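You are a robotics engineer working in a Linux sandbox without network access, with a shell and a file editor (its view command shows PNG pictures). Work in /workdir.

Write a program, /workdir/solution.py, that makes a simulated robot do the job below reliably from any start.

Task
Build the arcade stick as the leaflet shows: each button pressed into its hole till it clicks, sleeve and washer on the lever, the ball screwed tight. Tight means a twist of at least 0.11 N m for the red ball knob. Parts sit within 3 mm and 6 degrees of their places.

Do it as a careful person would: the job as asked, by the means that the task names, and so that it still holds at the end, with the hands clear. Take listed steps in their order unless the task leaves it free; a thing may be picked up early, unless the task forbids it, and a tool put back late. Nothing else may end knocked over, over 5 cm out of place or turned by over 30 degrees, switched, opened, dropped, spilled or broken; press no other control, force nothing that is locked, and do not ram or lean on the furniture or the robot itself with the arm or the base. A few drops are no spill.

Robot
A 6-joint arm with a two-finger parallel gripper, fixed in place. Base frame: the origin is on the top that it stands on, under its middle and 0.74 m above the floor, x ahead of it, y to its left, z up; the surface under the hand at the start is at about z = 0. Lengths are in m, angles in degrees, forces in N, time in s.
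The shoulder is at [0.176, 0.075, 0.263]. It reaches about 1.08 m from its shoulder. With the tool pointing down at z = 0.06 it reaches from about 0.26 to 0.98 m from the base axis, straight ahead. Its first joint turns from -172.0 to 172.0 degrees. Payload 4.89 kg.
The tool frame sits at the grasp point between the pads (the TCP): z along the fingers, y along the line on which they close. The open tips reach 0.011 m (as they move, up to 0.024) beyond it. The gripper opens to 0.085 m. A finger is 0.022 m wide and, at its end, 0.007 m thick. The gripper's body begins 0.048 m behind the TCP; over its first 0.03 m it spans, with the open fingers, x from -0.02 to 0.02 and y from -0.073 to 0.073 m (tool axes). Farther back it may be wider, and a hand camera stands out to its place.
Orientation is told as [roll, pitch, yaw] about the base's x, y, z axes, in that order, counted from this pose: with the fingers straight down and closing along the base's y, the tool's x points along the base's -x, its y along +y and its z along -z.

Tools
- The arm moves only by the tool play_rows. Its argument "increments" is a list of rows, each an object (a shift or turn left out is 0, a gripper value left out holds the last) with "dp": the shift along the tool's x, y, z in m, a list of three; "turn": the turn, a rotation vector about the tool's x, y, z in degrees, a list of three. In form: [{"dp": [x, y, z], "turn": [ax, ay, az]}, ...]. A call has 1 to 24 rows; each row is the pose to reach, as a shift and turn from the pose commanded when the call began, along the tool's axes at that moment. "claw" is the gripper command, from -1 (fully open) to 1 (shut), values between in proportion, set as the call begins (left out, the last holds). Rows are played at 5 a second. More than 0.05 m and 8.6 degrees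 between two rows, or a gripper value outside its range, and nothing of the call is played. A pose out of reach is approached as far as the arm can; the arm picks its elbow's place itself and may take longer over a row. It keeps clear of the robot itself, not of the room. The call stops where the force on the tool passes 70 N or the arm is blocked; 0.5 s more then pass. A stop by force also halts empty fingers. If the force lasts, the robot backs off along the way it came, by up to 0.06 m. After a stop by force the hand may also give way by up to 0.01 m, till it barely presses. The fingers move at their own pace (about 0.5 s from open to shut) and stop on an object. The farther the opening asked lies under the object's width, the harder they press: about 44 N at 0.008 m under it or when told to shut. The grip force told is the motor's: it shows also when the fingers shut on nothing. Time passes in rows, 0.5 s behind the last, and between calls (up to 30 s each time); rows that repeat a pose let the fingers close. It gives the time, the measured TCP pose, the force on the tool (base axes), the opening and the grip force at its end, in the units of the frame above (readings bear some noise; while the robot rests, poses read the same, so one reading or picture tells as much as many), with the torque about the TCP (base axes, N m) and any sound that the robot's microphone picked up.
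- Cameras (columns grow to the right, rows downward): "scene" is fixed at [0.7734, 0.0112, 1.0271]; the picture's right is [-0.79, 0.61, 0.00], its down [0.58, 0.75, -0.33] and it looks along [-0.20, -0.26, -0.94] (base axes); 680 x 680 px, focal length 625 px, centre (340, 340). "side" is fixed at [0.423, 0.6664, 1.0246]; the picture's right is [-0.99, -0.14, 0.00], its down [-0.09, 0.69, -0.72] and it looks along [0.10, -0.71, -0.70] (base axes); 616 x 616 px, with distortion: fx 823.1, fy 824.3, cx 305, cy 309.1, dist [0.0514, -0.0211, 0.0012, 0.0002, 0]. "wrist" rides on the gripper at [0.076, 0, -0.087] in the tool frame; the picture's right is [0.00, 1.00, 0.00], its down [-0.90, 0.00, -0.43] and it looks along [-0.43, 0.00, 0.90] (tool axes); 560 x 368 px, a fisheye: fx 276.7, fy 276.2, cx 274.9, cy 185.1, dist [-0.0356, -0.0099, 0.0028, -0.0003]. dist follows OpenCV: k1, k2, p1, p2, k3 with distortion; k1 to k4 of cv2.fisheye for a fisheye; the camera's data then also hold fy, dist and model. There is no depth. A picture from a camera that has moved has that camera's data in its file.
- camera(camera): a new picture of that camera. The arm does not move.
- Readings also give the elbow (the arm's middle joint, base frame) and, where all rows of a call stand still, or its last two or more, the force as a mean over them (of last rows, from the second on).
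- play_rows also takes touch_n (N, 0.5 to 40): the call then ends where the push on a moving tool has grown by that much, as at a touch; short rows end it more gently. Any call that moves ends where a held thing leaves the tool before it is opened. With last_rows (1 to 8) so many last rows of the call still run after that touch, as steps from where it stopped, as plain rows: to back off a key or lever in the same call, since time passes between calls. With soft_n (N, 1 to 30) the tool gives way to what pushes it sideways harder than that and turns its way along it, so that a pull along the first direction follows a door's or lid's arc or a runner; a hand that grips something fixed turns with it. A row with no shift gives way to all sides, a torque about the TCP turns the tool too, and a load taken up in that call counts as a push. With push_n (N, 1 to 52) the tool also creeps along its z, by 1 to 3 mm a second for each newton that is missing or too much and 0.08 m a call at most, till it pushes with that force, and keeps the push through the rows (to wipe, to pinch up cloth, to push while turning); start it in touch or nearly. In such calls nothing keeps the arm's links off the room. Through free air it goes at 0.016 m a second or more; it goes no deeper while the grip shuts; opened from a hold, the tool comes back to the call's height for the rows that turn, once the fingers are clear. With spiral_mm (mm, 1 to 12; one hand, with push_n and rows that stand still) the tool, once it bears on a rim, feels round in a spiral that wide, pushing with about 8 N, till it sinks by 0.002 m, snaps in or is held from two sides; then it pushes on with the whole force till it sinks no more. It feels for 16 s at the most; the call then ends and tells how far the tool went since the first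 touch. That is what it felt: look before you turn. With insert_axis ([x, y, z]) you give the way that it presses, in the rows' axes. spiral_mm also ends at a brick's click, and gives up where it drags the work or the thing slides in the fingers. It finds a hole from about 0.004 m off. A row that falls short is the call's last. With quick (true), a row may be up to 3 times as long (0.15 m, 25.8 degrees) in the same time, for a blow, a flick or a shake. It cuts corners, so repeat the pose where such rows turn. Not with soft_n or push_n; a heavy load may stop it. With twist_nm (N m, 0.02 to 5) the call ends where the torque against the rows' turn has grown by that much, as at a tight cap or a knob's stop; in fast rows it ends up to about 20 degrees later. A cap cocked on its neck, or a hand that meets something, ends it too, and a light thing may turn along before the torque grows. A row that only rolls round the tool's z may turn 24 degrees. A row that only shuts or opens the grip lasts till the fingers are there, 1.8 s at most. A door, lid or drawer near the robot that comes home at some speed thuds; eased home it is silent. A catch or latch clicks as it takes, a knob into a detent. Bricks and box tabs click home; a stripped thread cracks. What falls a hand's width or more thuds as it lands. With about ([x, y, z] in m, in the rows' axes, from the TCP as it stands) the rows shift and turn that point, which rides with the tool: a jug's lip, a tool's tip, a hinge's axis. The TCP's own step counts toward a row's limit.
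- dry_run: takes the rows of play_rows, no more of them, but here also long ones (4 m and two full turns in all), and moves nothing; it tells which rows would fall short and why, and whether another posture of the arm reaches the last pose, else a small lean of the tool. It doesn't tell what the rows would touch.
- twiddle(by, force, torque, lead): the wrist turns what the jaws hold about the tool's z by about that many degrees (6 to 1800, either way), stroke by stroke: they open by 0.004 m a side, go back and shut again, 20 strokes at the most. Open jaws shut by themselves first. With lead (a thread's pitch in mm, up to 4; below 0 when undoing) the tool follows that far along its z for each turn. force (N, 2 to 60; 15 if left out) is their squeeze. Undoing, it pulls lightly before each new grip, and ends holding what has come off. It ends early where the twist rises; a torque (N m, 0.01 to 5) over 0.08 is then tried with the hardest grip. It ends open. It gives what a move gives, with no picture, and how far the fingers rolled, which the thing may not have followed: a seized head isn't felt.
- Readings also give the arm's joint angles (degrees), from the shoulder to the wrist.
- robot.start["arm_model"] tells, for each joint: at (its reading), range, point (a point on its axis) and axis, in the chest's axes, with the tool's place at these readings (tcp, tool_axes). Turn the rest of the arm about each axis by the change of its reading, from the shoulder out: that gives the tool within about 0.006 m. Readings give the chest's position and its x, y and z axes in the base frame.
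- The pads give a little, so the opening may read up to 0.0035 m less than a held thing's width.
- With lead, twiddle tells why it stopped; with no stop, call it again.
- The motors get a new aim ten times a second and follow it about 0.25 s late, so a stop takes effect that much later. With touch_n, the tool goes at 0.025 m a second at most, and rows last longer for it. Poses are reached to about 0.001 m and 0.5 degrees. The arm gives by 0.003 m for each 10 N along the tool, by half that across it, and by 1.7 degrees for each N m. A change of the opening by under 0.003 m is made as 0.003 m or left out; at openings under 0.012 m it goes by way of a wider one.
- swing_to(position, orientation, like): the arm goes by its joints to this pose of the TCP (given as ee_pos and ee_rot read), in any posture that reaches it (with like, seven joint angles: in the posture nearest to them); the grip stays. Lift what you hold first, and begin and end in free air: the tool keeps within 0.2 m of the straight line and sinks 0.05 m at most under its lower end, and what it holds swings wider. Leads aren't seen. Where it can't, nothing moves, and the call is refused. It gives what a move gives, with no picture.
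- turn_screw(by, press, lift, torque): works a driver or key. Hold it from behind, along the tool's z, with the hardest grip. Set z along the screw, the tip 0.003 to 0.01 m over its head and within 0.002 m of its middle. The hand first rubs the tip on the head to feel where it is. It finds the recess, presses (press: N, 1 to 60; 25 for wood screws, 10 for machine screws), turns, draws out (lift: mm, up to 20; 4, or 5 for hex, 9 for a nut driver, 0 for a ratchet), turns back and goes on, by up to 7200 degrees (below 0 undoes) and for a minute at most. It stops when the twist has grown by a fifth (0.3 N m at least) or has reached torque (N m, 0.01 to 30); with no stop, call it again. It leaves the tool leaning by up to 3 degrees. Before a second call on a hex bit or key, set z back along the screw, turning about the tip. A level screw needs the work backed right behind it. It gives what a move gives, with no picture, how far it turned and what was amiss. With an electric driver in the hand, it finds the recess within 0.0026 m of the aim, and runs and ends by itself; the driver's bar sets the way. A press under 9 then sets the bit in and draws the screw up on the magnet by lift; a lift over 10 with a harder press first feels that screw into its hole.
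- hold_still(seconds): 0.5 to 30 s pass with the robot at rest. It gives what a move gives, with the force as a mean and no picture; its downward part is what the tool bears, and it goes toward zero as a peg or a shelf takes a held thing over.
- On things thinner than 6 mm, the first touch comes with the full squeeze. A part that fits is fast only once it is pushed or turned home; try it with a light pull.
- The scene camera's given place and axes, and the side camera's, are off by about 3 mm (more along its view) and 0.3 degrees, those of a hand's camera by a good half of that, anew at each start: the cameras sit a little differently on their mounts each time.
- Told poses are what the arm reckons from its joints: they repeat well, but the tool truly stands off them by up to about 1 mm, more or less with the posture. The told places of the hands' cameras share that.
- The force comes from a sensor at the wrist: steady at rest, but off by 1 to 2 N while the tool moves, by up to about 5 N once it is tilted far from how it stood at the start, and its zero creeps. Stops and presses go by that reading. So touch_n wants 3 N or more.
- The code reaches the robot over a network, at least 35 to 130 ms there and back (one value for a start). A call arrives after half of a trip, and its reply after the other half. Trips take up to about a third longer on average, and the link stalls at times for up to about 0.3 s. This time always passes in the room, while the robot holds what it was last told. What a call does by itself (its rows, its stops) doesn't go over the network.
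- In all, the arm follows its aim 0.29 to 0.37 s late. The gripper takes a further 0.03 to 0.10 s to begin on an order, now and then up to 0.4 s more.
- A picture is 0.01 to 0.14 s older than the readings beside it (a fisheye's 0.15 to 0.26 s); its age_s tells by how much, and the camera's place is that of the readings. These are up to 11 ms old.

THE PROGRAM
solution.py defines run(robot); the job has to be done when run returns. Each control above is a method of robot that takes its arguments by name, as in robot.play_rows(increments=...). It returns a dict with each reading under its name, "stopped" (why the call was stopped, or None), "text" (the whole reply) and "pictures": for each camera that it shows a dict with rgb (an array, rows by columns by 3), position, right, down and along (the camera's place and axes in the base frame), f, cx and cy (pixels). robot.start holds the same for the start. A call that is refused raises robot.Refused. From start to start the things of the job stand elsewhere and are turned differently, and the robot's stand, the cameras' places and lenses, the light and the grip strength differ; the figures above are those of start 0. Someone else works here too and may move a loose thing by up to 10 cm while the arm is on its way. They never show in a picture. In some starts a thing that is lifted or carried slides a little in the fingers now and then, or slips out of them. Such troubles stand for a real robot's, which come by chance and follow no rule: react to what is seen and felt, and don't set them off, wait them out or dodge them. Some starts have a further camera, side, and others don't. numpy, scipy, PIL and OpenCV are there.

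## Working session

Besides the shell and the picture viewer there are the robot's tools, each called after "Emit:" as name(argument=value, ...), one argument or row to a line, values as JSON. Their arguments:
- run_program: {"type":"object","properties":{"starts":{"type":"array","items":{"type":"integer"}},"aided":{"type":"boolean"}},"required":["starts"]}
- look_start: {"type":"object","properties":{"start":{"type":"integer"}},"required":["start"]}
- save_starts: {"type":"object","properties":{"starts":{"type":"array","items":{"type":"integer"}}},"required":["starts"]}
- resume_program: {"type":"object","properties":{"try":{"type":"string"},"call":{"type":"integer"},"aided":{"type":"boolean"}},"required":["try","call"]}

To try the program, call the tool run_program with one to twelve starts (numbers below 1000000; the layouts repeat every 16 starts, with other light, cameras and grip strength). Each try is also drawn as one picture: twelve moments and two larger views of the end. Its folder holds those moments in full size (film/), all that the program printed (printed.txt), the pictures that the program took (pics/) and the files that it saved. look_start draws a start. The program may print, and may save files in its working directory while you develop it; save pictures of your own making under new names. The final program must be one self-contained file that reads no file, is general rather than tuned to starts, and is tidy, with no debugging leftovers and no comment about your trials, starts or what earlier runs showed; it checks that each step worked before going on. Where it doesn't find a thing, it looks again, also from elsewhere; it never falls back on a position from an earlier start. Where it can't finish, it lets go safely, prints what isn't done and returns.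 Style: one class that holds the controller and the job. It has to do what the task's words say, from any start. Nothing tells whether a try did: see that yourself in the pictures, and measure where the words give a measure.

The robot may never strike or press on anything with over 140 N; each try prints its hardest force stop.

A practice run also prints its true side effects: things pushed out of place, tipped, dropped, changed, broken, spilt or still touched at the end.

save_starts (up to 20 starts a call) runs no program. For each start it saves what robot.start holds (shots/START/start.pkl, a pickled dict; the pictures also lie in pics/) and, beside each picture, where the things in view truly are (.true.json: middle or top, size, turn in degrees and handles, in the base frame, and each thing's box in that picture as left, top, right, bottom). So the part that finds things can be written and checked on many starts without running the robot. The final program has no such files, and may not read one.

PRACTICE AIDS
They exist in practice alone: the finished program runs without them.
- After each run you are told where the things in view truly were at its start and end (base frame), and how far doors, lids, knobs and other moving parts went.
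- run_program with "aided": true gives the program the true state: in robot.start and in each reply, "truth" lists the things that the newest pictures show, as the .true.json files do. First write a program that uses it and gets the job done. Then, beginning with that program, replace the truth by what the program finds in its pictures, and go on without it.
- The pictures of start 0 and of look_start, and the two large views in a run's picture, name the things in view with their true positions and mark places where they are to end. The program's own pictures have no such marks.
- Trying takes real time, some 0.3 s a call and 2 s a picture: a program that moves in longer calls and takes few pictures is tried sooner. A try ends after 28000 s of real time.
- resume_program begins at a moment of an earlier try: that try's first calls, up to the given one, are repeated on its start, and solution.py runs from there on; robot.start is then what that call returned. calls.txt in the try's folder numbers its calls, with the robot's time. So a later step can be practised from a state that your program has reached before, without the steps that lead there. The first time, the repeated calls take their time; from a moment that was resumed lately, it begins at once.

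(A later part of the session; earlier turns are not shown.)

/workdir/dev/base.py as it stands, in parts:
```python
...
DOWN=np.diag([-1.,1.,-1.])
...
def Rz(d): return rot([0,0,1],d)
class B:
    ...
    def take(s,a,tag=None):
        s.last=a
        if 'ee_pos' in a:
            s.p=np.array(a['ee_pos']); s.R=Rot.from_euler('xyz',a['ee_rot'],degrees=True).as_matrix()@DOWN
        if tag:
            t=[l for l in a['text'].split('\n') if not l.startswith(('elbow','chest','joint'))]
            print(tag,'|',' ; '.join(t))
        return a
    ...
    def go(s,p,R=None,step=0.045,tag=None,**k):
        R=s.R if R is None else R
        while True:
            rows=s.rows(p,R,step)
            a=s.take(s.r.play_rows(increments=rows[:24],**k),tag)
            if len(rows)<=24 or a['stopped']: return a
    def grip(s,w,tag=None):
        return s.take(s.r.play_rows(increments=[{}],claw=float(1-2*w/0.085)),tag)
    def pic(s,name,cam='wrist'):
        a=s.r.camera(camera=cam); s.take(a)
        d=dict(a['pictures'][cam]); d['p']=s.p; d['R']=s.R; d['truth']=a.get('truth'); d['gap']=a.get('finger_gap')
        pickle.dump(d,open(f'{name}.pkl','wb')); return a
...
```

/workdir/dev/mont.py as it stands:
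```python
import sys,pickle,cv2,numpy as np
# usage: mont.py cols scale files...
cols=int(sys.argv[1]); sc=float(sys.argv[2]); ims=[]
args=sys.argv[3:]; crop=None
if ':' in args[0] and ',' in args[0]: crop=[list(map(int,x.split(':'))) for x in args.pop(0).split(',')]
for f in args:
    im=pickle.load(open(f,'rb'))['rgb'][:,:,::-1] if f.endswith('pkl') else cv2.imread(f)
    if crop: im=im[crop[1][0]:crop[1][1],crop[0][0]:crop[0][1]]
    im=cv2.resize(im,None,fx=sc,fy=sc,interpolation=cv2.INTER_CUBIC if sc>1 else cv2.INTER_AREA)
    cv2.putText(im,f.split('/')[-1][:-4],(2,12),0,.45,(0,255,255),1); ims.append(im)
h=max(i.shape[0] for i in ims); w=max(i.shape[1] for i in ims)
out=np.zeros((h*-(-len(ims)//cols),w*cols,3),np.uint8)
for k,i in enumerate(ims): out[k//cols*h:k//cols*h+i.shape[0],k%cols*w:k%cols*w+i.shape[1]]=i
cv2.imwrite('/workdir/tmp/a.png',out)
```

View /workdir/tmp/a.png

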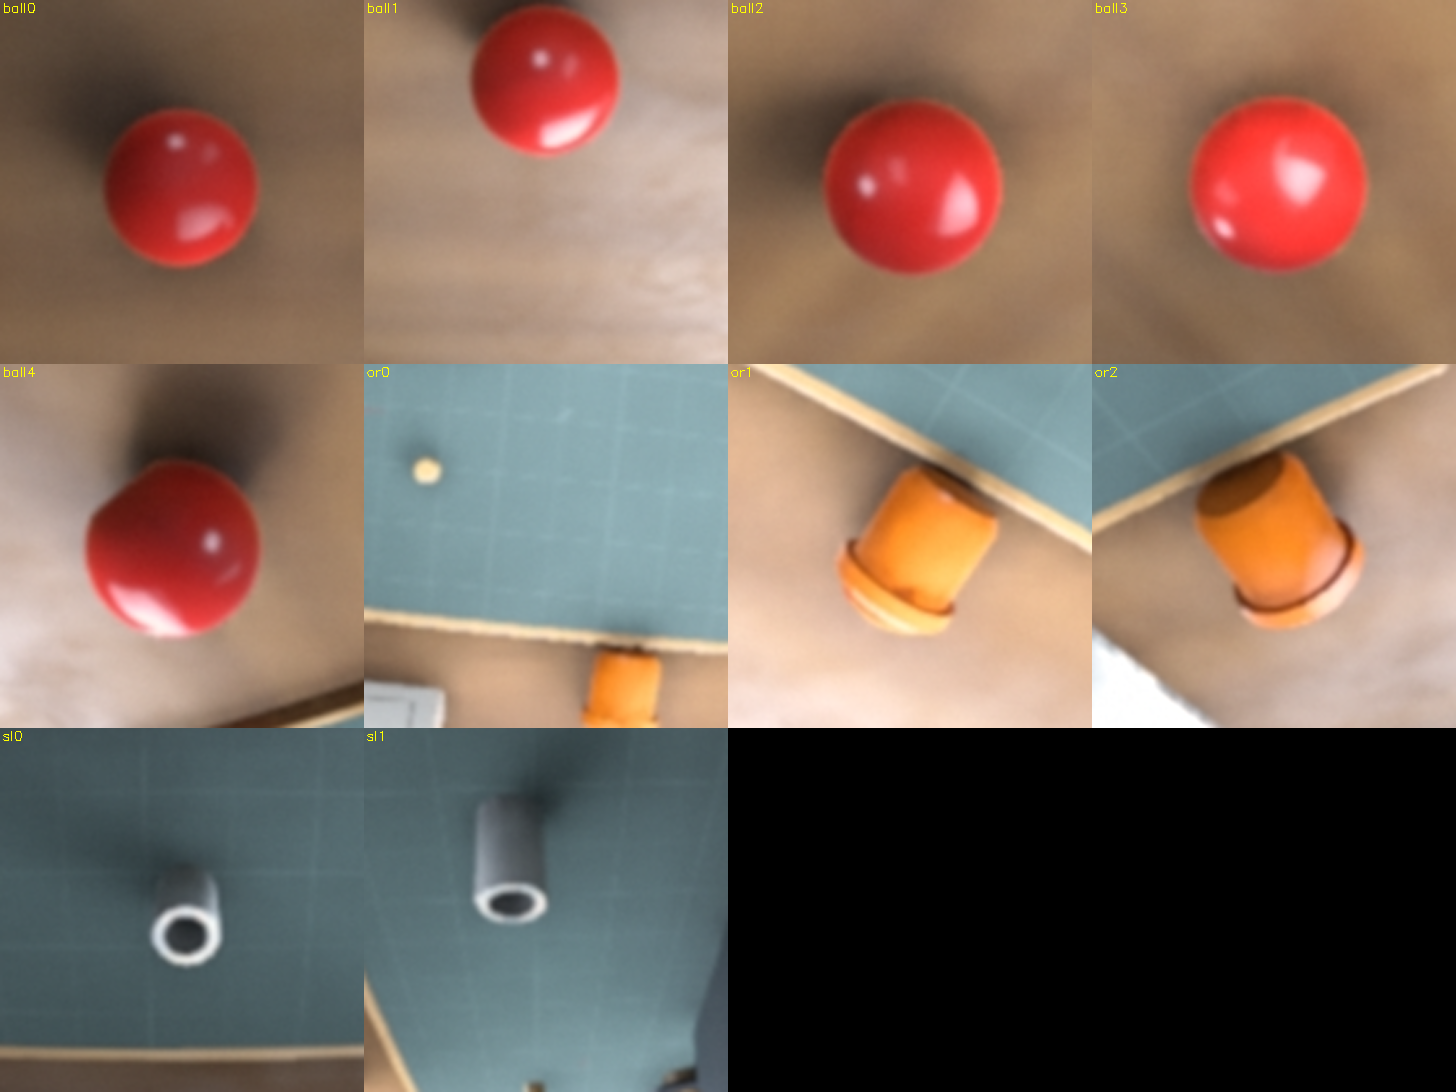

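View /workdir/runs/005_start8/film.png

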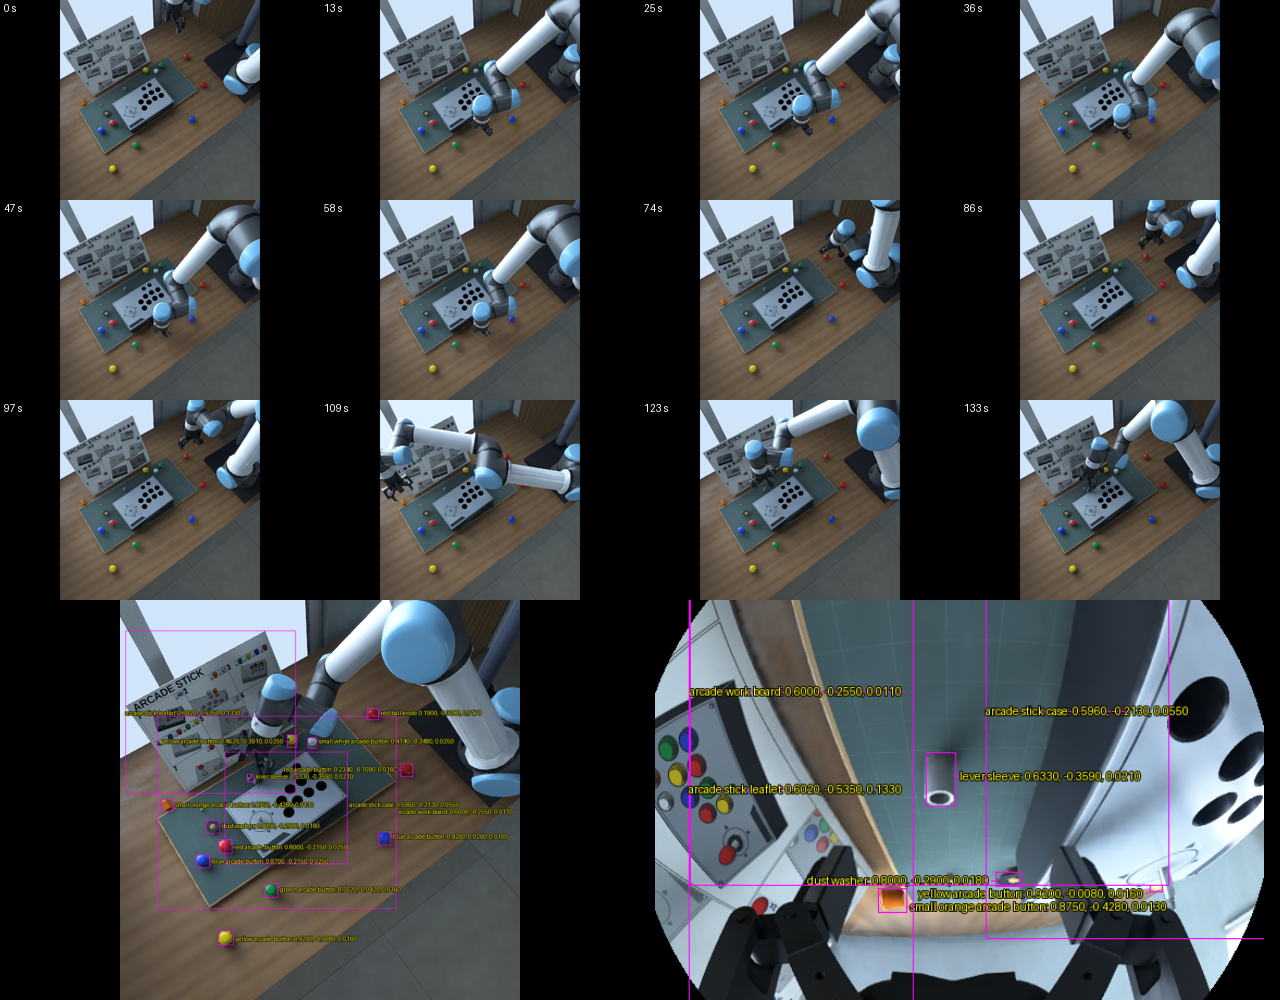

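```bash
cd /workdir; sed -i "s/('elbow','chest','joint')/('elbow','chest','joint','moment','time')/" dev/base.py; cat >> dev/base.py <<'E'
    def down(s,d,touch=4,tag='down',step=.002,**k):
        n=min(24,int(np.ceil(d/step))); v=s.R.T@[0,0,-d]
        return s.take(s.r.play_rows(increments=[dict(dp=(v*i/n).tolist()) for i in range(1,n+1)],touch_n=touch,**k),tag)
    def fine(s,p,R,tag=None):
        s.go(np.array(p)+[0,0,.01],R); s.take(s.r.hold_still(seconds=.5)); s.go(p,R,step=.004); s.take(s.r.hold_still(seconds=.5)); print('   err',((s.p-p)*1e3).round(1))
    def tr(s,name):
        a=s.r.camera(camera='side'); print('   TRUE',[(x['centre'],x['yaw'],x['tilt'],x['foot_top_z']) for x in a['truth'] if name in x['name']])
E
cat > dev/e3.py <<'E'
def run(robot):
    s=B(robot)
    c=np.array([0.562,-0.286,0]); C=Rz(135); R=Rz(-45)@DOWN
    W=lambda x,y,z: c+C@[x-.0003,y,z]
    cl=lambda w:1-2*w/.085
    s.go([.598,.048,.15],R,claw=cl(.05)); s.fine([.598,.048,.019+.0232],R); s.pic('b_pre'); s.grip(.028,'grip'); s.pic('b_grip')
    s.go([.598,.048,.16]); s.pic('b_up'); s.go(W(-.008,.01,.16),R); s.fine(W(-.008,.01,.064+.0422+.004),R); s.pic('b_over'); s.tr('red arcade')
    s.down(.02); s.pic('b_in'); s.tr('red arcade'); s.grip(.042,'open'); s.go(s.p+[0,0,.03]); s.pic('b_rel'); s.tr('red arcade')
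    s.grip(.0); s.down(.04); s.down(.015,touch=40,step=.001,tag='press'); s.tr('red arcade');s.take(robot.play_rows(increments=[{}]*10,push_n=45),'push');s.go(s.p+[0,0,.04],claw=cl(.05)); s.pic('b_done'); s.tr('red arcade')
    # sleeve
    R=Rz(-90)@DOWN
    s.go([.596,-.5,.16],R,claw=cl(.03)); s.fine([.596,-.5,.009+.012+.0242],R); s.pic('s_pre'); s.grip(.010,'grip'); s.go([.596,-.5,.16]); s.pic('s_up')
    s.go(W(-.088,-.005,.16),R); s.fine(W(-.088,-.005,.097+.0362+.004),R); s.pic('s_over'); s.tr('sleeve'); s.down(.04); s.pic('s_in'); s.tr('sleeve'); s.grip(.03); s.go(s.p+[0,0,.06]); s.pic('s_done'); s.tr('sleeve')
    R=Rz(-45)@DOWN
    s.go(W(-.2,.085,.16),R,claw=cl(.05)); s.fine(W(-.2,.085,.013+.0228),R); s.pic('w_pre'); s.grip(.034,'grip'); s.go(W(-.2,.085,.06),step=.005); s.go(W(-.2,.085,.16)); s.pic('w_up')
    s.go(W(-.088,-.005,.16),R); s.fine(W(-.088,-.005,.097+.0228),R); s.pic('w_over'); s.tr('washer'); s.down(.04); s.pic('w_in'); s.tr('washer'); s.grip(.05); s.go(s.p+[0,0,.06]); s.pic('w_done'); s.tr('washer')
    s.go([.244,-.218,.16],R,claw=cl(.055)); s.fine([.244,-.218,.0245+.012],R); s.pic('k_pre'); s.grip(.028,'grip'); s.go([.244,-.218,.16]); s.pic('k_up')
    s.go(W(-.088,-.005,.16),R); s.fine(W(-.088,-.005,.097+.0275+.004),R); s.pic('k_over'); s.tr('ball'); s.down(.02); s.pic('k_in'); s.tr('ball')
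    s.take(robot.twiddle(by=1800,force=20,torque=.15,lead=1.0),'twiddle'); s.tr('ball'); s.pic('k_done'); print(s.last.keys())
    s.go(s.p+[0,0,.08],claw=cl(.06)); s.pic('end')
E
cat dev/base.py dev/e3.py > solution.py
```

```text
(no output)
```

Emit:
run_program(
  starts=[0],
  aided=true,
)

```text
start 0: the program ran to its end; ended at 164 s after 103 calls; force stops 1, the hardest at 70 N; side effects: none; picture: runs/006_start0/film.png
truly, at the start (base frame, m): lever sleeve middle [0.596, -0.5, 0.021], turned 177.0 degrees; dust washer middle [0.644, -0.488, 0.018], turned 135.0 degrees; red arcade button middle [0.598, 0.048, 0.016], turned 161.0 degrees; blue arcade button middle [0.733, -0.56, 0.025], turned 149.0 degrees; yellow arcade button middle [0.706, -0.423, 0.025], turned -86.0 degrees; green arcade button middle [0.364, -0.102, 0.025], turned -45.0 degrees; yellow arcade button middle [0.405, -0.317, 0.025], turned 125.0 degrees; green arcade button middle [0.795, -0.403, 0.025], turned 23.0 degrees; red arcade button middle [0.499, -0.429, 0.025], turned -12.0 degrees; blue arcade button middle [0.349, 0.009, 0.016], turned -133.0 degrees; small white arcade button middle [0.315, -0.326, 0.025], turned -142.0 degrees; small orange arcade button middle [0.632, -0.626, 0.025], turned -110.0 degrees; red ball knob middle [0.244, -0.218, 0.025], turned 24.0 degrees; arcade stick case middle [0.562, -0.286, 0.053], turned 135.0 degrees; arcade work board middle [0.527, -0.322, 0.011], turned 135.0 degrees; arcade stick leaflet middle [0.329, -0.519, 0.133], turned 135.0 degrees
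truly, at the end (base frame, m): lever sleeve middle [0.628, -0.345, 0.076], turned 176.0 degrees; dust washer middle [0.628, -0.345, 0.065], turned 135.0 degrees; red arcade button middle [0.561, -0.299, 0.058], turned 159.0 degrees; blue arcade button middle [0.733, -0.56, 0.025], turned 149.0 degrees; yellow arcade button middle [0.706, -0.423, 0.025], turned -86.0 degrees; green arcade button middle [0.364, -0.102, 0.025], turned -45.0 degrees; yellow arcade button middle [0.405, -0.317, 0.025], turned 125.0 degrees; green arcade button middle [0.795, -0.403, 0.025], turned 23.0 degrees; red arcade button middle [0.499, -0.429, 0.025], turned -12.0 degrees; blue arcade button middle [0.349, 0.009, 0.016], turned -133.0 degrees; small white arcade button middle [0.315, -0.326, 0.025], turned -142.0 degrees; small orange arcade button middle [0.632, -0.626, 0.025], turned -110.0 degrees; red ball knob middle [0.628, -0.345, 0.108], turned 57.0 degrees; arcade stick case middle [0.563, -0.286, 0.053], turned 135.0 degrees; arcade work board middle [0.527, -0.322, 0.011], turned 135.0 degrees; arcade stick leaflet middle [0.329, -0.519, 0.133], turned 135.0 degrees
 | ee_pos: [0.5965, -0.4993, 0.0458] ; ee_rot: [0.2, 0.1, -90.2] ; wrist_force: [0.0, 0.5, 1.1] ; mean force: [-0.18, 0.36, 1.1] ; finger_gap: 0.014 ; grasp_force: 18.8
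   err [ 0.  -0.2 -0.1]
   TRUE [([0.628, -0.346, 0.112], 177.0, 0, [0.1, 0.124])]
down | ee_pos: [0.6285, -0.3452, 0.1232] ; ee_rot: [0.4, -0.1, -89.8] ; wrist_force: [-0.2, 0.3, 0.8] ; finger_gap: 0.014 ; grasp_force: 18.4 ; stopped in row 9: the force on the tool changed by as much as was asked; the commanded pose now lies on the row's line, as far along as the tool got
   TRUE [([0.629, -0.346, 0.098], 176.0, 1, [0.086, 0.11])]
   TRUE [([0.628, -0.344, 0.076], 175.0, 0, [0.064, 0.087])]
   err [-0.2 -0.2 -0.2]
grip | ee_pos: [0.6433, -0.4879, 0.0356] ; ee_rot: [0.2, -0.2, -45.3] ; wrist_force: [-0.2, -0.4, 0.5] ; mean force: [-0.2, 0.03, 0.39] ; finger_gap: 0.0381 ; grasp_force: 17.2
   err [ 0.  -0.4  0.6]
   TRUE [([0.628, -0.345, 0.103], 135.0, 0, [0.102, 0.104])]
down | ee_pos: [0.6275, -0.3449, 0.0869] ; ee_rot: [0.0, 0.0, -45.4] ; wrist_force: [0.1, -0.5, 0.0] ; finger_gap: 0.0381 ; grasp_force: 16.8 ; stops so far: 1, the hardest at 70 N ; stopped in row 19: the force on the tool passed its limit at 70 N (the readings are from after the stop); the commanded pose is now the measured one
   TRUE [([0.628, -0.345, 0.069], 135.0, 0, [0.068, 0.071])]
   TRUE [([0.628, -0.345, 0.065], 135.0, 0, [0.064, 0.067])]
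   err [ 0.  -0.1 -0.6]
grip | ee_pos: [0.244, -0.2181, 0.036] ; ee_rot: [0.0, 0.1, -44.8] ; wrist_force: [-0.2, 0.0, 0.4] ; mean force: [-0.3, 0.23, 0.89] ; finger_gap: 0.0343 ; grasp_force: 21.7 ; stops so far: 1, the hardest at 70 N
   err [ 0.2 -0.1  0.6]
   TRUE [([0.629, -0.345, 0.119], 25.0, 0, [0.102, 0.135])]
down | ee_pos: [0.6283, -0.3451, 0.1211] ; ee_rot: [-0.4, -0.2, -44.8] ; wrist_force: [-0.2, -0.1, 0.3] ; finger_gap: 0.0339 ; grasp_force: 21.0 ; stops so far: 1, the hardest at 70 N ; stopped in row 6: the force on the tool changed by as much as was asked; the commanded pose now lies on the row's line, as far along as the tool got
   TRUE [([0.628, -0.345, 0.11], 25.0, 0, [0.094, 0.127])]
twiddle | ee_pos: [0.6284, -0.3454, 0.1193] ; ee_rot: [-0.7, -0.4, 164.7] ; wrist_force: [-0.2, -0.2, 0.0] ; mean force: [-0.09, -0.07, 0.12] ; finger_gap: 0.0486 ; grasp_force: 0.0 ; stops so far: 1, the hardest at 70 N ; fingers rolled: 1050.0 ; strokes: 7
   TRUE [([0.628, -0.345, 0.108], 57.0, 0, [0.091, 0.124])]
dict_keys(['stopped', 'text', 'taken', 'truth', 'pictures'])
```

```bash
cd /workdir; head -c 3300 runs/006_start0/printed.txt | cut -c1-330; python3 dev/mont.py 5 1.7 190:360,150:320 runs/006_start0/{b_pre,b_grip,b_up,b_over,b_in,b_rel,b_done,s_pre,s_up,s_over,s_done,w_pre,w_up,w_over,w_done,k_pre,k_up,k_over,k_done,end}.pkl
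```

```text
   err [0.4 0.  0.2]
grip | ee_pos: [0.5984, 0.048, 0.0425] ; ee_rot: [-0.1, -0.1, -45.1] ; wrist_force: [0.2, 0.5, 0.8] ; mean force: [0.23, 0.18, 0.88] ; finger_gap: 0.0333 ; grasp_force: 21.2
   err [-0.5 -0.1  0.3]
   TRUE [([0.561, -0.299, 0.084], 161.0, 0, [0.068, 0.1]), ([0.499, -0.429, 0.025], -12.0, 0, [0.009, 0.041])]
down | ee_pos: [0.5607, -0.2992, 0.0897] ; ee_rot: [-0.1, -0.1, -45.1] ; wrist_force: [-0.2, 0.2, -0.4] ; finger_gap: 0.0333 ; grasp_force: 21.7
   TRUE [([0.561, -0.299, 0.063], 161.0, 0, [0.047, 0.079]), ([0.499, -0.429, 0.025], -12.0, 0, [0.009, 0.041])]
open | ee_pos: [0.5607, -0.2992, 0.0898] ; ee_rot: [-0.2, 0.4, -45.1] ; wrist_force: [-0.1, 0.3, 0.1] ; mean force: [0.08, 0.33, -0.15] ; finger_gap: 0.042 ; grasp_force: 0.0
   TRUE [([0.561, -0.299, 0.059], 159.0, 0, [0.043, 0.075]), ([0.499, -0.429, 0.025], -12.0, 0, [0.009, 0.041])]
down | ee_pos: [0.5604, -0.2997, 0.099] ; ee_rot: [-0.2, 0.4, -45.1] ; wrist_force: [0.2, 0.1, 0.4] ; finger_gap: 0.0 ; grasp_force: 34.9 ; stopped in row 13: the force on the tool changed by as much as was asked; the commanded pose now lies on the row's line, as far along as the tool got
press | ee_pos: [0.5604, -0.2994, 0.0975] ; ee_rot: [-0.2, 0.4, -45.1] ; wrist_force: [-8.6, 7.1, 34.2] ; finger_gap: 0.0 ; grasp_force: 34.4 ; heard: snap
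   TRUE [([0.561, -0.299, 0.058], 158.0, 0, [0.042, 0.074]), ([0.499, -0.429, 0.025], -12.0, 0, [0.009, 0.041])]
push | ee_pos: [0.5605, -0.2994, 0.0974] ; ee_rot: [-0.2, 0.3, -45.1] ; wrist_force: [-11.0, 9.9, 46.3] ; mean force: [-10.41, 9.37, 44.31] ; finger_gap: 0.0 ; grasp_force: 34.1
   TRUE [([0.561, -0.299, 0.058], 158.0, 0, [0.042, 0.074]), ([0.499, -0.429, 0.025], -12.0, 0, [0.009, 0.041])]
   err [0.5 0.7 0.5]
grip | ee_pos: [0.5965, -0.4993, 0.0458] ; ee_rot: [0.2, 0.1, -90.2] ; wrist_force: [0.0, 0.5, 1.1] ; mean force: [-0.18, 0.36, 1.1] ; finger_gap: 0.014 ; grasp_force: 18.8
   err [ 0.  -0.2 -0.1]
   TRUE [([0.628, -0.346, 0.112], 177.0, 0, [0.1, 0.124])]
down | ee_pos: [0.6285, -0.3452, 0.1232] ; ee_rot: [0.4, -0.1, -89.8] ; wrist_force: [-0.2, 0.3, 0.8] ; finger_gap: 0.014 ; grasp_force: 18.4 ; stopped in row 9: the force on the tool changed by as much as was asked; the commanded pose now lies on the row's line, as far along as the tool got
   TRUE [([0.629, -0.346, 0.098], 176.0, 1, [0.086, 0.11])]
   TRUE [([0.628, -0.344, 0.076], 175.0, 0, [0.064, 0.087])]
   err [-0.2 -0.2 -0.2]
grip | ee_pos: [0.6433, -0.4879, 0.0356] ; ee_rot: [0.2, -0.2, -45.3] ; wrist_force: [-0.2, -0.4, 0.5] ; mean force: [-0.2, 0.03, 0.39] ; finger_gap: 0.0381 ; grasp_force: 17.2
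   err [ 0.  -0.4  0.6]
   TRUE [([0.628, -0.345, 0.103], 135.0, 0, [0.102, 0.104])]
down | ee_pos: [0.6275, -0.3449, 0.0869] ; ee_rot: [0.0, 0.0, -45.4] ; wrist_force: [0.1, -0.5, 0.0] ; finger_gap: 0.0381 ; grasp_force: 16.8 ; stops so far: 1, the hardest at 70 N ; stopped in row 19: the force on the tool passed its limit at 70 N (the readings are from after the stop); the commanded pose is now the measured on
   TRUE [([0.628, -0.345, 0.069], 135.0, 0, [0.068, 0.071])]
   TRUE [([0.628, -0.345, 0.065], 135.0, 0, [0.064, 0.067])]
   err [ 0.  -0.1 -0.6]
grip | ee_pos: [0.244, -0.2181, 0.036] ; ee_rot: [0.0, 0.1, -44.8] ; wrist_force: [-0.2, 0.0, 0.4] ; mean force: [-0.3,
```

View /workdir/tmp/a.png

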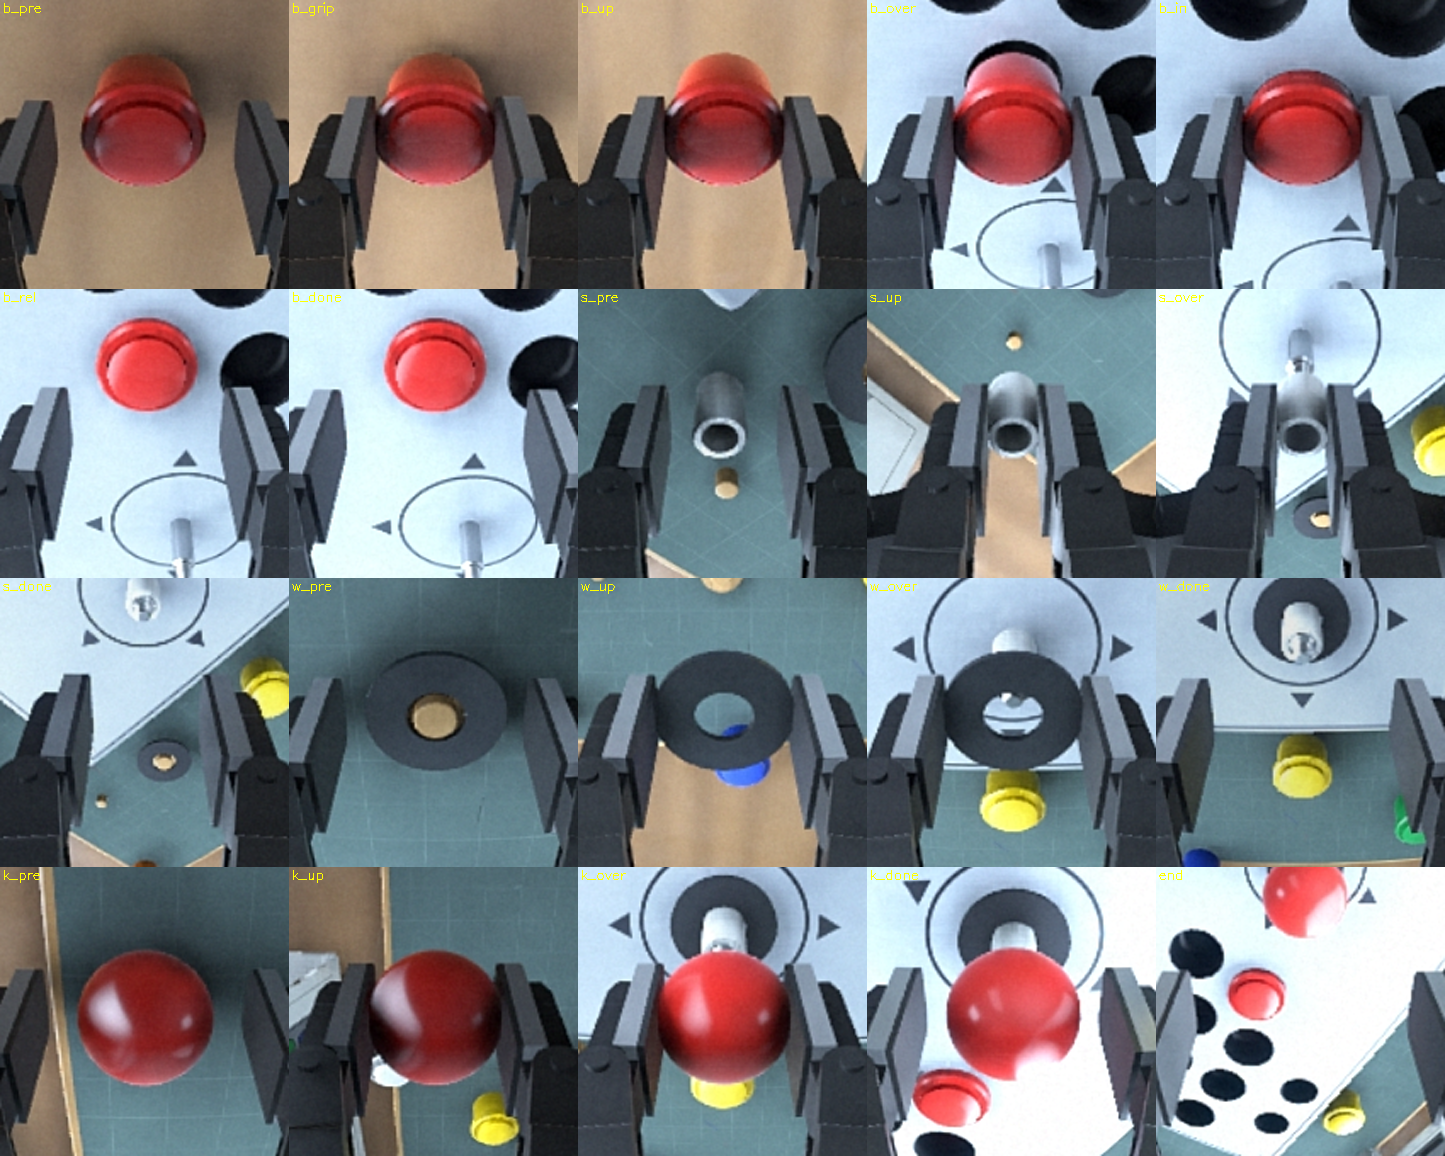

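```bash
cd /workdir; tail -12 runs/006_start0/calls.txt; cat > dev/e4.py <<'E'
def run(robot):
    s=B(robot); s.take(robot.hold_still(seconds=.5))
    def mz(n=6):
        return np.mean([robot.hold_still(seconds=.5)['moment'] for i in range(n)],0).round(3)
    print([robot.hold_still(seconds=t)['moment'] for t in (.5,.5,.5,3,3,3)])
    for i in range(6):
        a=s.take(robot.twiddle(by=270,force=20,torque=.15,lead=1.0)); print({k:v for k,v in a.items() if k not in('text','truth','chest axes','chest position','elbow','pictures','mean force','wrist_force','joint angles')}); s.tr('ball')
        if a['stopped']: break
    s.grip(.05); s.go(s.p,Rz(-45)@DOWN) 
    s.grip(0,'grip'); print(mz())
    for i in range(6):
        a=s.take(robot.play_rows(increments=[dict(turn=[0,0,.5*k]) for k in range(1,7)],twist_nm=.3)); print(a['ee_rot'],a['stopped'],a.get('heard'),mz()); s.tr('ball')
E
cat dev/base.py dev/e4.py > solution.py
```

```text
92 94.6 s play_rows
93 95.6 s hold_still
94 95.7 s camera
95 95.8 s camera
96 97.5 s play_rows
97 97.5 s camera
98 97.6 s camera
99 162.4 s twiddle
100 162.4 s camera
101 162.5 s camera
102 164.4 s play_rows
103 164.5 s camera
```

Emit:
resume_program(
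  try="runs/006_start0",
  call=98,
  aided=true,
)

```text
start 0: the program ran to its end; ended at 313 s after 76 calls; force stops 1, the hardest at 70 N; side effects: ball top is still touched; picture: runs/007_start0/film.png
truly, at the start (base frame, m): lever sleeve middle [0.596, -0.5, 0.021], turned 177.0 degrees; dust washer middle [0.644, -0.488, 0.018], turned 135.0 degrees; red arcade button middle [0.598, 0.048, 0.016], turned 161.0 degrees; blue arcade button middle [0.733, -0.56, 0.025], turned 149.0 degrees; yellow arcade button middle [0.706, -0.423, 0.025], turned -86.0 degrees; green arcade button middle [0.364, -0.102, 0.025], turned -45.0 degrees; yellow arcade button middle [0.405, -0.317, 0.025], turned 125.0 degrees; green arcade button middle [0.795, -0.403, 0.025], turned 23.0 degrees; red arcade button middle [0.499, -0.429, 0.025], turned -12.0 degrees; blue arcade button middle [0.349, 0.009, 0.016], turned -133.0 degrees; small white arcade button middle [0.315, -0.326, 0.025], turned -142.0 degrees; small orange arcade button middle [0.632, -0.626, 0.025], turned -110.0 degrees; red ball knob middle [0.244, -0.218, 0.025], turned 24.0 degrees; arcade stick case middle [0.562, -0.286, 0.053], turned 135.0 degrees; arcade work board middle [0.527, -0.322, 0.011], turned 135.0 degrees; arcade stick leaflet middle [0.329, -0.519, 0.133], turned 135.0 degrees
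truly, at the end (base frame, m): lever sleeve middle [0.628, -0.344, 0.076], turned 176.0 degrees; dust washer middle [0.628, -0.344, 0.065], turned 135.0 degrees; red arcade button middle [0.562, -0.299, 0.058], turned 159.0 degrees; blue arcade button middle [0.733, -0.56, 0.025], turned 149.0 degrees; yellow arcade button middle [0.706, -0.423, 0.025], turned -86.0 degrees; green arcade button middle [0.364, -0.102, 0.025], turned -45.0 degrees; yellow arcade button middle [0.406, -0.317, 0.025], turned 125.0 degrees; green arcade button middle [0.795, -0.403, 0.025], turned 23.0 degrees; red arcade button middle [0.499, -0.429, 0.025], turned -12.0 degrees; blue arcade button middle [0.349, 0.009, 0.016], turned -133.0 degrees; small white arcade button middle [0.315, -0.326, 0.025], turned -142.0 degrees; small orange arcade button middle [0.632, -0.625, 0.025], turned -110.0 degrees; red ball knob middle [0.629, -0.345, 0.106], turned -168.0 degrees; arcade stick case middle [0.563, -0.286, 0.053], turned 135.0 degrees; arcade work board middle [0.527, -0.321, 0.011], turned 135.0 degrees; arcade stick leaflet middle [0.329, -0.519, 0.133], turned 135.0 degrees
])]
{'stopped': None, 'time_s': 158.0, 'ee_pos': [0.6285, -0.3453, 0.1201], 'ee_rot': [-1.1, 0.2, -44.9], 'moment': [0.02, -0.06, -0.01], 'finger_gap': 0.0486, 'grasp_force': 0.1, 'stops so far': '1, the hardest at 70 N', 'fingers rolled': 270.0, 'strokes': 3}
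   TRUE [([0.628, -0.345, 0.109], -152.0, 0, [0.093, 0.125])]
{'stopped': None, 'time_s': 176.6, 'ee_pos': [0.628, -0.3449, 0.1195], 'ee_rot': [-1.0, -0.8, -134.5], 'moment': [-0.01, 0.03, -0.02], 'finger_gap': 0.0486, 'grasp_force': 0.0, 'stops so far': '1, the hardest at 70 N', 'fingers rolled': 270.0, 'strokes': 3}
   TRUE [([0.628, -0.345, 0.108], -61.0, 0, [0.092, 0.124])]
{'stopped': None, 'time_s': 205.4, 'ee_pos': [0.6283, -0.3449, 0.119], 'ee_rot': [-1.2, 0.9, -44.9], 'moment': [0.0, 0.0, -0.02], 'finger_gap': 0.0486, 'grasp_force': 0.0, 'stops so far': '1, the hardest at 70 N', 'fingers rolled': 270.0, 'strokes': 3}
   TRUE [([0.628, -0.345, 0.107], 29.0, 0, [0.091, 0.124])]
{'stopped': None, 'time_s': 224.3, 'ee_pos': [0.6285, -0.3456, 0.1191], 'ee_rot': [-1.8, -1.6, -135.2], 'moment': [0.08, 0.05, 0.0], 'finger_gap': 0.0486, 'grasp_force': 0.1, 'stops so far': '1, the hardest at 70 N', 'fingers rolled': 270.0, 'strokes': 3}
   TRUE [([0.628, -0.345, 0.107], 119.0, 0, [0.09, 0.123])]
{'stopped': None, 'time_s': 253.2, 'ee_pos': [0.6281, -0.3446, 0.1176], 'ee_rot': [-1.2, 1.7, -44.8], 'moment': [0.05, 0.01, -0.02], 'finger_gap': 0.0486, 'grasp_force': 0.0, 'stops so far': '1, the hardest at 70 N', 'fingers rolled': 270.0, 'strokes': 3}
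   TRUE [([0.628, -0.345, 0.106], -150.0, 0, [0.09, 0.122])]
grip | ee_pos: [0.6284, -0.3448, 0.1175] ; ee_rot: [-0.3, 0.3, -44.8] ; wrist_force: [-2.0, -2.4, 0.7] ; mean force: [-1.51, -1.9, 0.49] ; finger_gap: 0.0336 ; grasp_force: 43.5 ; stops so far: 1, the hardest at 70 N
[ 0.065 -0.002  0.003]
[-0.3, 0.2, -47.8] None None [0.1   0.023 0.02 ]
   TRUE [([0.629, -0.345, 0.106], -153.0, 0, [0.09, 0.122])]
[-0.3, 0.2, -50.9] None None [ 0.033 -0.017  0.022]
   TRUE [([0.629, -0.345, 0.106], -156.0, 0, [0.09, 0.122])]
[-0.3, 0.2, -53.7] None None [ 0.06  -0.04  -0.007]
   TRUE [([0.629, -0.345, 0.106], -159.0, 0, [0.09, 0.122])]
[-0.3, 0.2, -56.7] None None [-0.025 -0.025  0.015]
   TRUE [([0.629, -0.345, 0.106], -162.0, 0, [0.09, 0.122])]
[-0.3, 0.2, -59.9] None None [0.093 0.023 0.018]
   TRUE [([0.629, -0.345, 0.106], -165.0, 0, [0.09, 0.122])]
[-0.3, 0.2, -62.7] None None [ 0.04  -0.003  0.007]
   TRUE [([0.629, -0.345, 0.106], -168.0, 0, [0.09, 0.122])]
```

```bash
cd /workdir; cat > dev/e4.py <<'E'
def run(robot):
    s=B(robot); s.take(robot.hold_still(seconds=.5))
    def mz(n=4):
        return np.mean([robot.hold_still(seconds=.5)['moment'] for i in range(n)],0).round(3)
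    p0=s.p.copy(); R0=Rz(-45)@DOWN
    def roll(by,step=20,dz=0,**k):
        n=min(24,int(np.ceil(abs(by)/step)))
        return s.take(robot.play_rows(increments=[dict(turn=[0,0,by*i/n],dp=[0,0,dz*i/n]) for i in range(1,n+1)],**k))
    for i in range(12):
        t=time.time()
        j=s.last['joint angles'][6]; by=160-j
        a=roll(by,dz=by/360*.001,twist_nm=.08,push_n=3); print(i,a['time_s'],a['joint angles'][6],a['ee_pos'],a['ee_rot'],a['wrist_force'],a['moment'],a['stopped'],a.get('heard'),round(time.time()-t,1)); s.tr('ball')
        if a['stopped']: 
            print(mz())
            if i>3: break
        s.grip(.046); roll(-160-s.last['joint angles'][6],step=23); s.grip(.028)
    s.grip(.046); roll(-s.last['joint angles'][6],step=23)
    s.grip(0,'grip'); print(mz())
    for i in range(10):
        a=s.take(robot.play_rows(increments=[dict(turn=[0,0,1*k]) for k in range(1,6)],twist_nm=.3)); m=mz(); print(a['ee_rot'],a['stopped'],a.get('heard'),m); s.tr('ball')
        if abs(m[2])>.3: break
E
cat dev/base.py dev/e4.py > solution.py; head -c 400 runs/007_start0/printed.txt
```

```text
[[-0.01, -0.02, -0.02], [0.02, -0.08, -0.01], [-0.01, -0.06, -0.01], [0.01, -0.05, -0.01], [0.01, -0.05, -0.01], [0.01, -0.05, -0.01]]
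{'stopped': None, 'time_s': 131.3, 'ee_pos': [0.6284, -0.3452, 0.1204], 'ee_rot': [-0.6, -0.4, -134.8], 'moment': [0.08, 0.12, -0.02], 'finger_gap': 0.0486, 'grasp_force': 0.0, 'stops so far': '1, the hardest at 70 N', 'fingers rolled': 270.0, 'strokes': 3}
   TRUE
```

Emit:
resume_program(
  try="runs/006_start0",
  call=98,
  aided=true,
)

```text
start 0: the program ran to its end; ended at 212 s after 71 calls; force stops 0; side effects: ball top is still touched; picture: runs/008_start0/film.png
truly, at the start (base frame, m): lever sleeve middle [0.596, -0.5, 0.021], turned 177.0 degrees; dust washer middle [0.644, -0.488, 0.018], turned 135.0 degrees; red arcade button middle [0.598, 0.048, 0.016], turned 161.0 degrees; blue arcade button middle [0.733, -0.56, 0.025], turned 149.0 degrees; yellow arcade button middle [0.706, -0.423, 0.025], turned -86.0 degrees; green arcade button middle [0.364, -0.102, 0.025], turned -45.0 degrees; yellow arcade button middle [0.405, -0.317, 0.025], turned 125.0 degrees; green arcade button middle [0.795, -0.403, 0.025], turned 23.0 degrees; red arcade button middle [0.499, -0.429, 0.025], turned -12.0 degrees; blue arcade button middle [0.349, 0.009, 0.016], turned -133.0 degrees; small white arcade button middle [0.315, -0.326, 0.025], turned -142.0 degrees; small orange arcade button middle [0.632, -0.626, 0.025], turned -110.0 degrees; red ball knob middle [0.244, -0.218, 0.025], turned 24.0 degrees; arcade stick case middle [0.562, -0.286, 0.053], turned 135.0 degrees; arcade work board middle [0.527, -0.322, 0.011], turned 135.0 degrees; arcade stick leaflet middle [0.329, -0.519, 0.133], turned 135.0 degrees
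truly, at the end (base frame, m): lever sleeve middle [0.628, -0.344, 0.076], turned 176.0 degrees; dust washer middle [0.628, -0.344, 0.065], turned 135.0 degrees; red arcade button middle [0.562, -0.299, 0.058], turned 159.0 degrees; blue arcade button middle [0.733, -0.56, 0.025], turned 149.0 degrees; yellow arcade button middle [0.706, -0.423, 0.025], turned -86.0 degrees; green arcade button middle [0.365, -0.102, 0.025], turned -45.0 degrees; yellow arcade button middle [0.406, -0.317, 0.025], turned 125.0 degrees; green arcade button middle [0.795, -0.403, 0.025], turned 23.0 degrees; red arcade button middle [0.499, -0.429, 0.025], turned -12.0 degrees; blue arcade button middle [0.349, 0.009, 0.016], turned -133.0 degrees; small white arcade button middle [0.315, -0.326, 0.025], turned -142.0 degrees; small orange arcade button middle [0.632, -0.625, 0.025], turned -110.0 degrees; red ball knob middle [0.629, -0.345, 0.104], turned 25.0 degrees; arcade stick case middle [0.563, -0.286, 0.053], turned 135.0 degrees; arcade work board middle [0.527, -0.321, 0.011], turned 135.0 degrees; arcade stick leaflet middle [0.329, -0.519, 0.133], turned 135.0 degrees
0 101.6 118.2 [0.6286, -0.345, 0.1206] [-0.2, -0.3, -161.0] [0.5, -0.9, 1.5] [0.05, 0.04, -0.03] stopped in row 7: the torque grew by the amount asked; the commanded pose is now the measured one None 4.8
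   TRUE [([0.628, -0.345, 0.11], -91.0, 0, [0.094, 0.126])]
[ 0.02   0.02  -0.028]
1 116.9 160.3 [0.6282, -0.345, 0.1196] [0.0, -0.2, 156.9] [-1.0, 0.2, 3.5] [0.04, 0.0, 0.02] None None 9.3
   TRUE [([0.628, -0.345, 0.109], -51.0, 0, [0.093, 0.126])]
2 128.7 160.1 [0.6281, -0.3451, 0.1175] [-0.2, -0.4, 157.0] [-0.4, -0.2, 2.9] [0.05, 0.03, 0.03] None None 10.6
   TRUE [([0.628, -0.345, 0.108], -11.0, 0, [0.092, 0.125])]
3 140.3 160.0 [0.6286, -0.345, 0.1159] [-0.1, -0.5, 157.1] [-4.3, -3.3, 3.4] [0.06, -0.06, 0.02] None None 9.5
   TRUE [([0.629, -0.345, 0.107], 29.0, 0, [0.091, 0.124])]
4 151.4 160.0 [0.6282, -0.3446, 0.114] [0.0, -0.5, 157.2] [-2.9, -2.6, 3.5] [0.23, -0.1, 0.02] None None 9.1
   TRUE [([0.629, -0.345, 0.107], 69.0, 0, [0.09, 0.123])]
5 162.1 159.4 [0.6284, -0.3448, 0.1122] [-0.1, -0.5, 157.8] [-2.3, -2.3, 2.5] [-0.03, 0.17, 0.02] None None 8.1
   TRUE [([0.629, -0.345, 0.106], 111.0, 0, [0.089, 0.122])]
6 172.9 160.2 [0.6284, -0.3447, 0.11] [-0.1, -0.5, 156.9] [-2.7, -2.0, 3.0] [0.02, -0.03, 0.03] None None 8.1
   TRUE [([0.629, -0.345, 0.105], 150.0, 0, [0.088, 0.121])]
7 181.5 -49.0 [0.6288, -0.3449, 0.1088] [0.3, 0.4, 6.2] [0.9, -0.6, 0.7] [-0.01, 0.12, -0.15] stopped in row 7: the torque grew by the amount asked; the commanded pose is now the measured one None 3.7
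   TRUE [([0.629, -0.345, 0.104], 39.0, 0, [0.088, 0.121])]
[ 0.023  0.082 -0.143]
grip | ee_pos: [0.6288, -0.345, 0.1088] ; ee_rot: [0.0, 0.3, -43.0] ; wrist_force: [-0.4, -1.0, 0.8] ; mean force: [-0.36, -0.54, 0.78] ; finger_gap: 0.0339 ; grasp_force: 43.3 ; stops so far: 1, the hardest at 70 N
[ 0.012 -0.008 -0.012]
[0.0, 0.4, -47.5] None None [ 0.025 -0.038  0.175]
   TRUE [([0.629, -0.345, 0.104], 35.0, 0, [0.088, 0.121])]
[0.0, 0.4, -52.6] None None [0.04  0.045 0.165]
   TRUE [([0.629, -0.345, 0.104], 30.0, 0, [0.088, 0.121])]
[0.0, 0.4, -57.2] None None [-0.023  0.025  0.46 ]
   TRUE [([0.629, -0.345, 0.104], 25.0, 0, [0.088, 0.121])]
```

```bash
cd /workdir; grep -n "17[0-9]\.\|18[0-2]\." runs/008_start0/calls.txt | head -12; cat > dev/e4.py <<'E'
def run(robot):
    s=B(robot); s.take(robot.hold_still(seconds=.5))
    def roll(by,step=20,dz=0,**k):
        n=min(24,int(np.ceil(abs(by)/step)))
        return s.take(robot.play_rows(increments=[dict(turn=[0,0,by*i/n],dp=[0,0,dz*i/n]) for i in range(1,n+1)],**k))
    tot=0
    for i in range(8):
        t=time.time()
        j=s.last['joint angles'][6]; by=min(160-j,2080-tot); tot+=by
        a=roll(by,dz=by/360*.001,twist_nm=.15); print(i,a['time_s'],a['joint angles'][6],a['ee_pos'],a['ee_rot'],a['wrist_force'],a['moment'],a['stopped'],a.get('heard'),round(time.time()-t,1)); s.tr('ball')
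        if tot>=2079: break
        s.grip(.046); roll(-160-s.last['joint angles'][6],step=23); s.grip(.028)
    s.grip(.046); roll(-100-s.last['joint angles'][6],step=23)
    s.grip(0,'grip')
    for i in range(40):
        a=roll(4,step=2); b=robot.hold_still(seconds=1.5); c=robot.camera(camera='wrist')
        print(a['joint angles'][6],a['stopped'],a.get('heard'),a['moment'][2],b['moment'][2],b['finger_gap'],[(x['yaw']) for x in c['truth'] if 'ball' in x['name'] or 'case' in x['name']])
E
cat dev/base.py dev/e4.py > solution.py
```

```text
134:134 172.9 s play_rows
135:135 173.0 s camera
136:136 174.5 s play_rows
137:137 178.0 s play_rows
138:138 179.1 s play_rows
139:139 181.5 s play_rows
140:140 181.6 s camera
141:141 182.7 s hold_still
```

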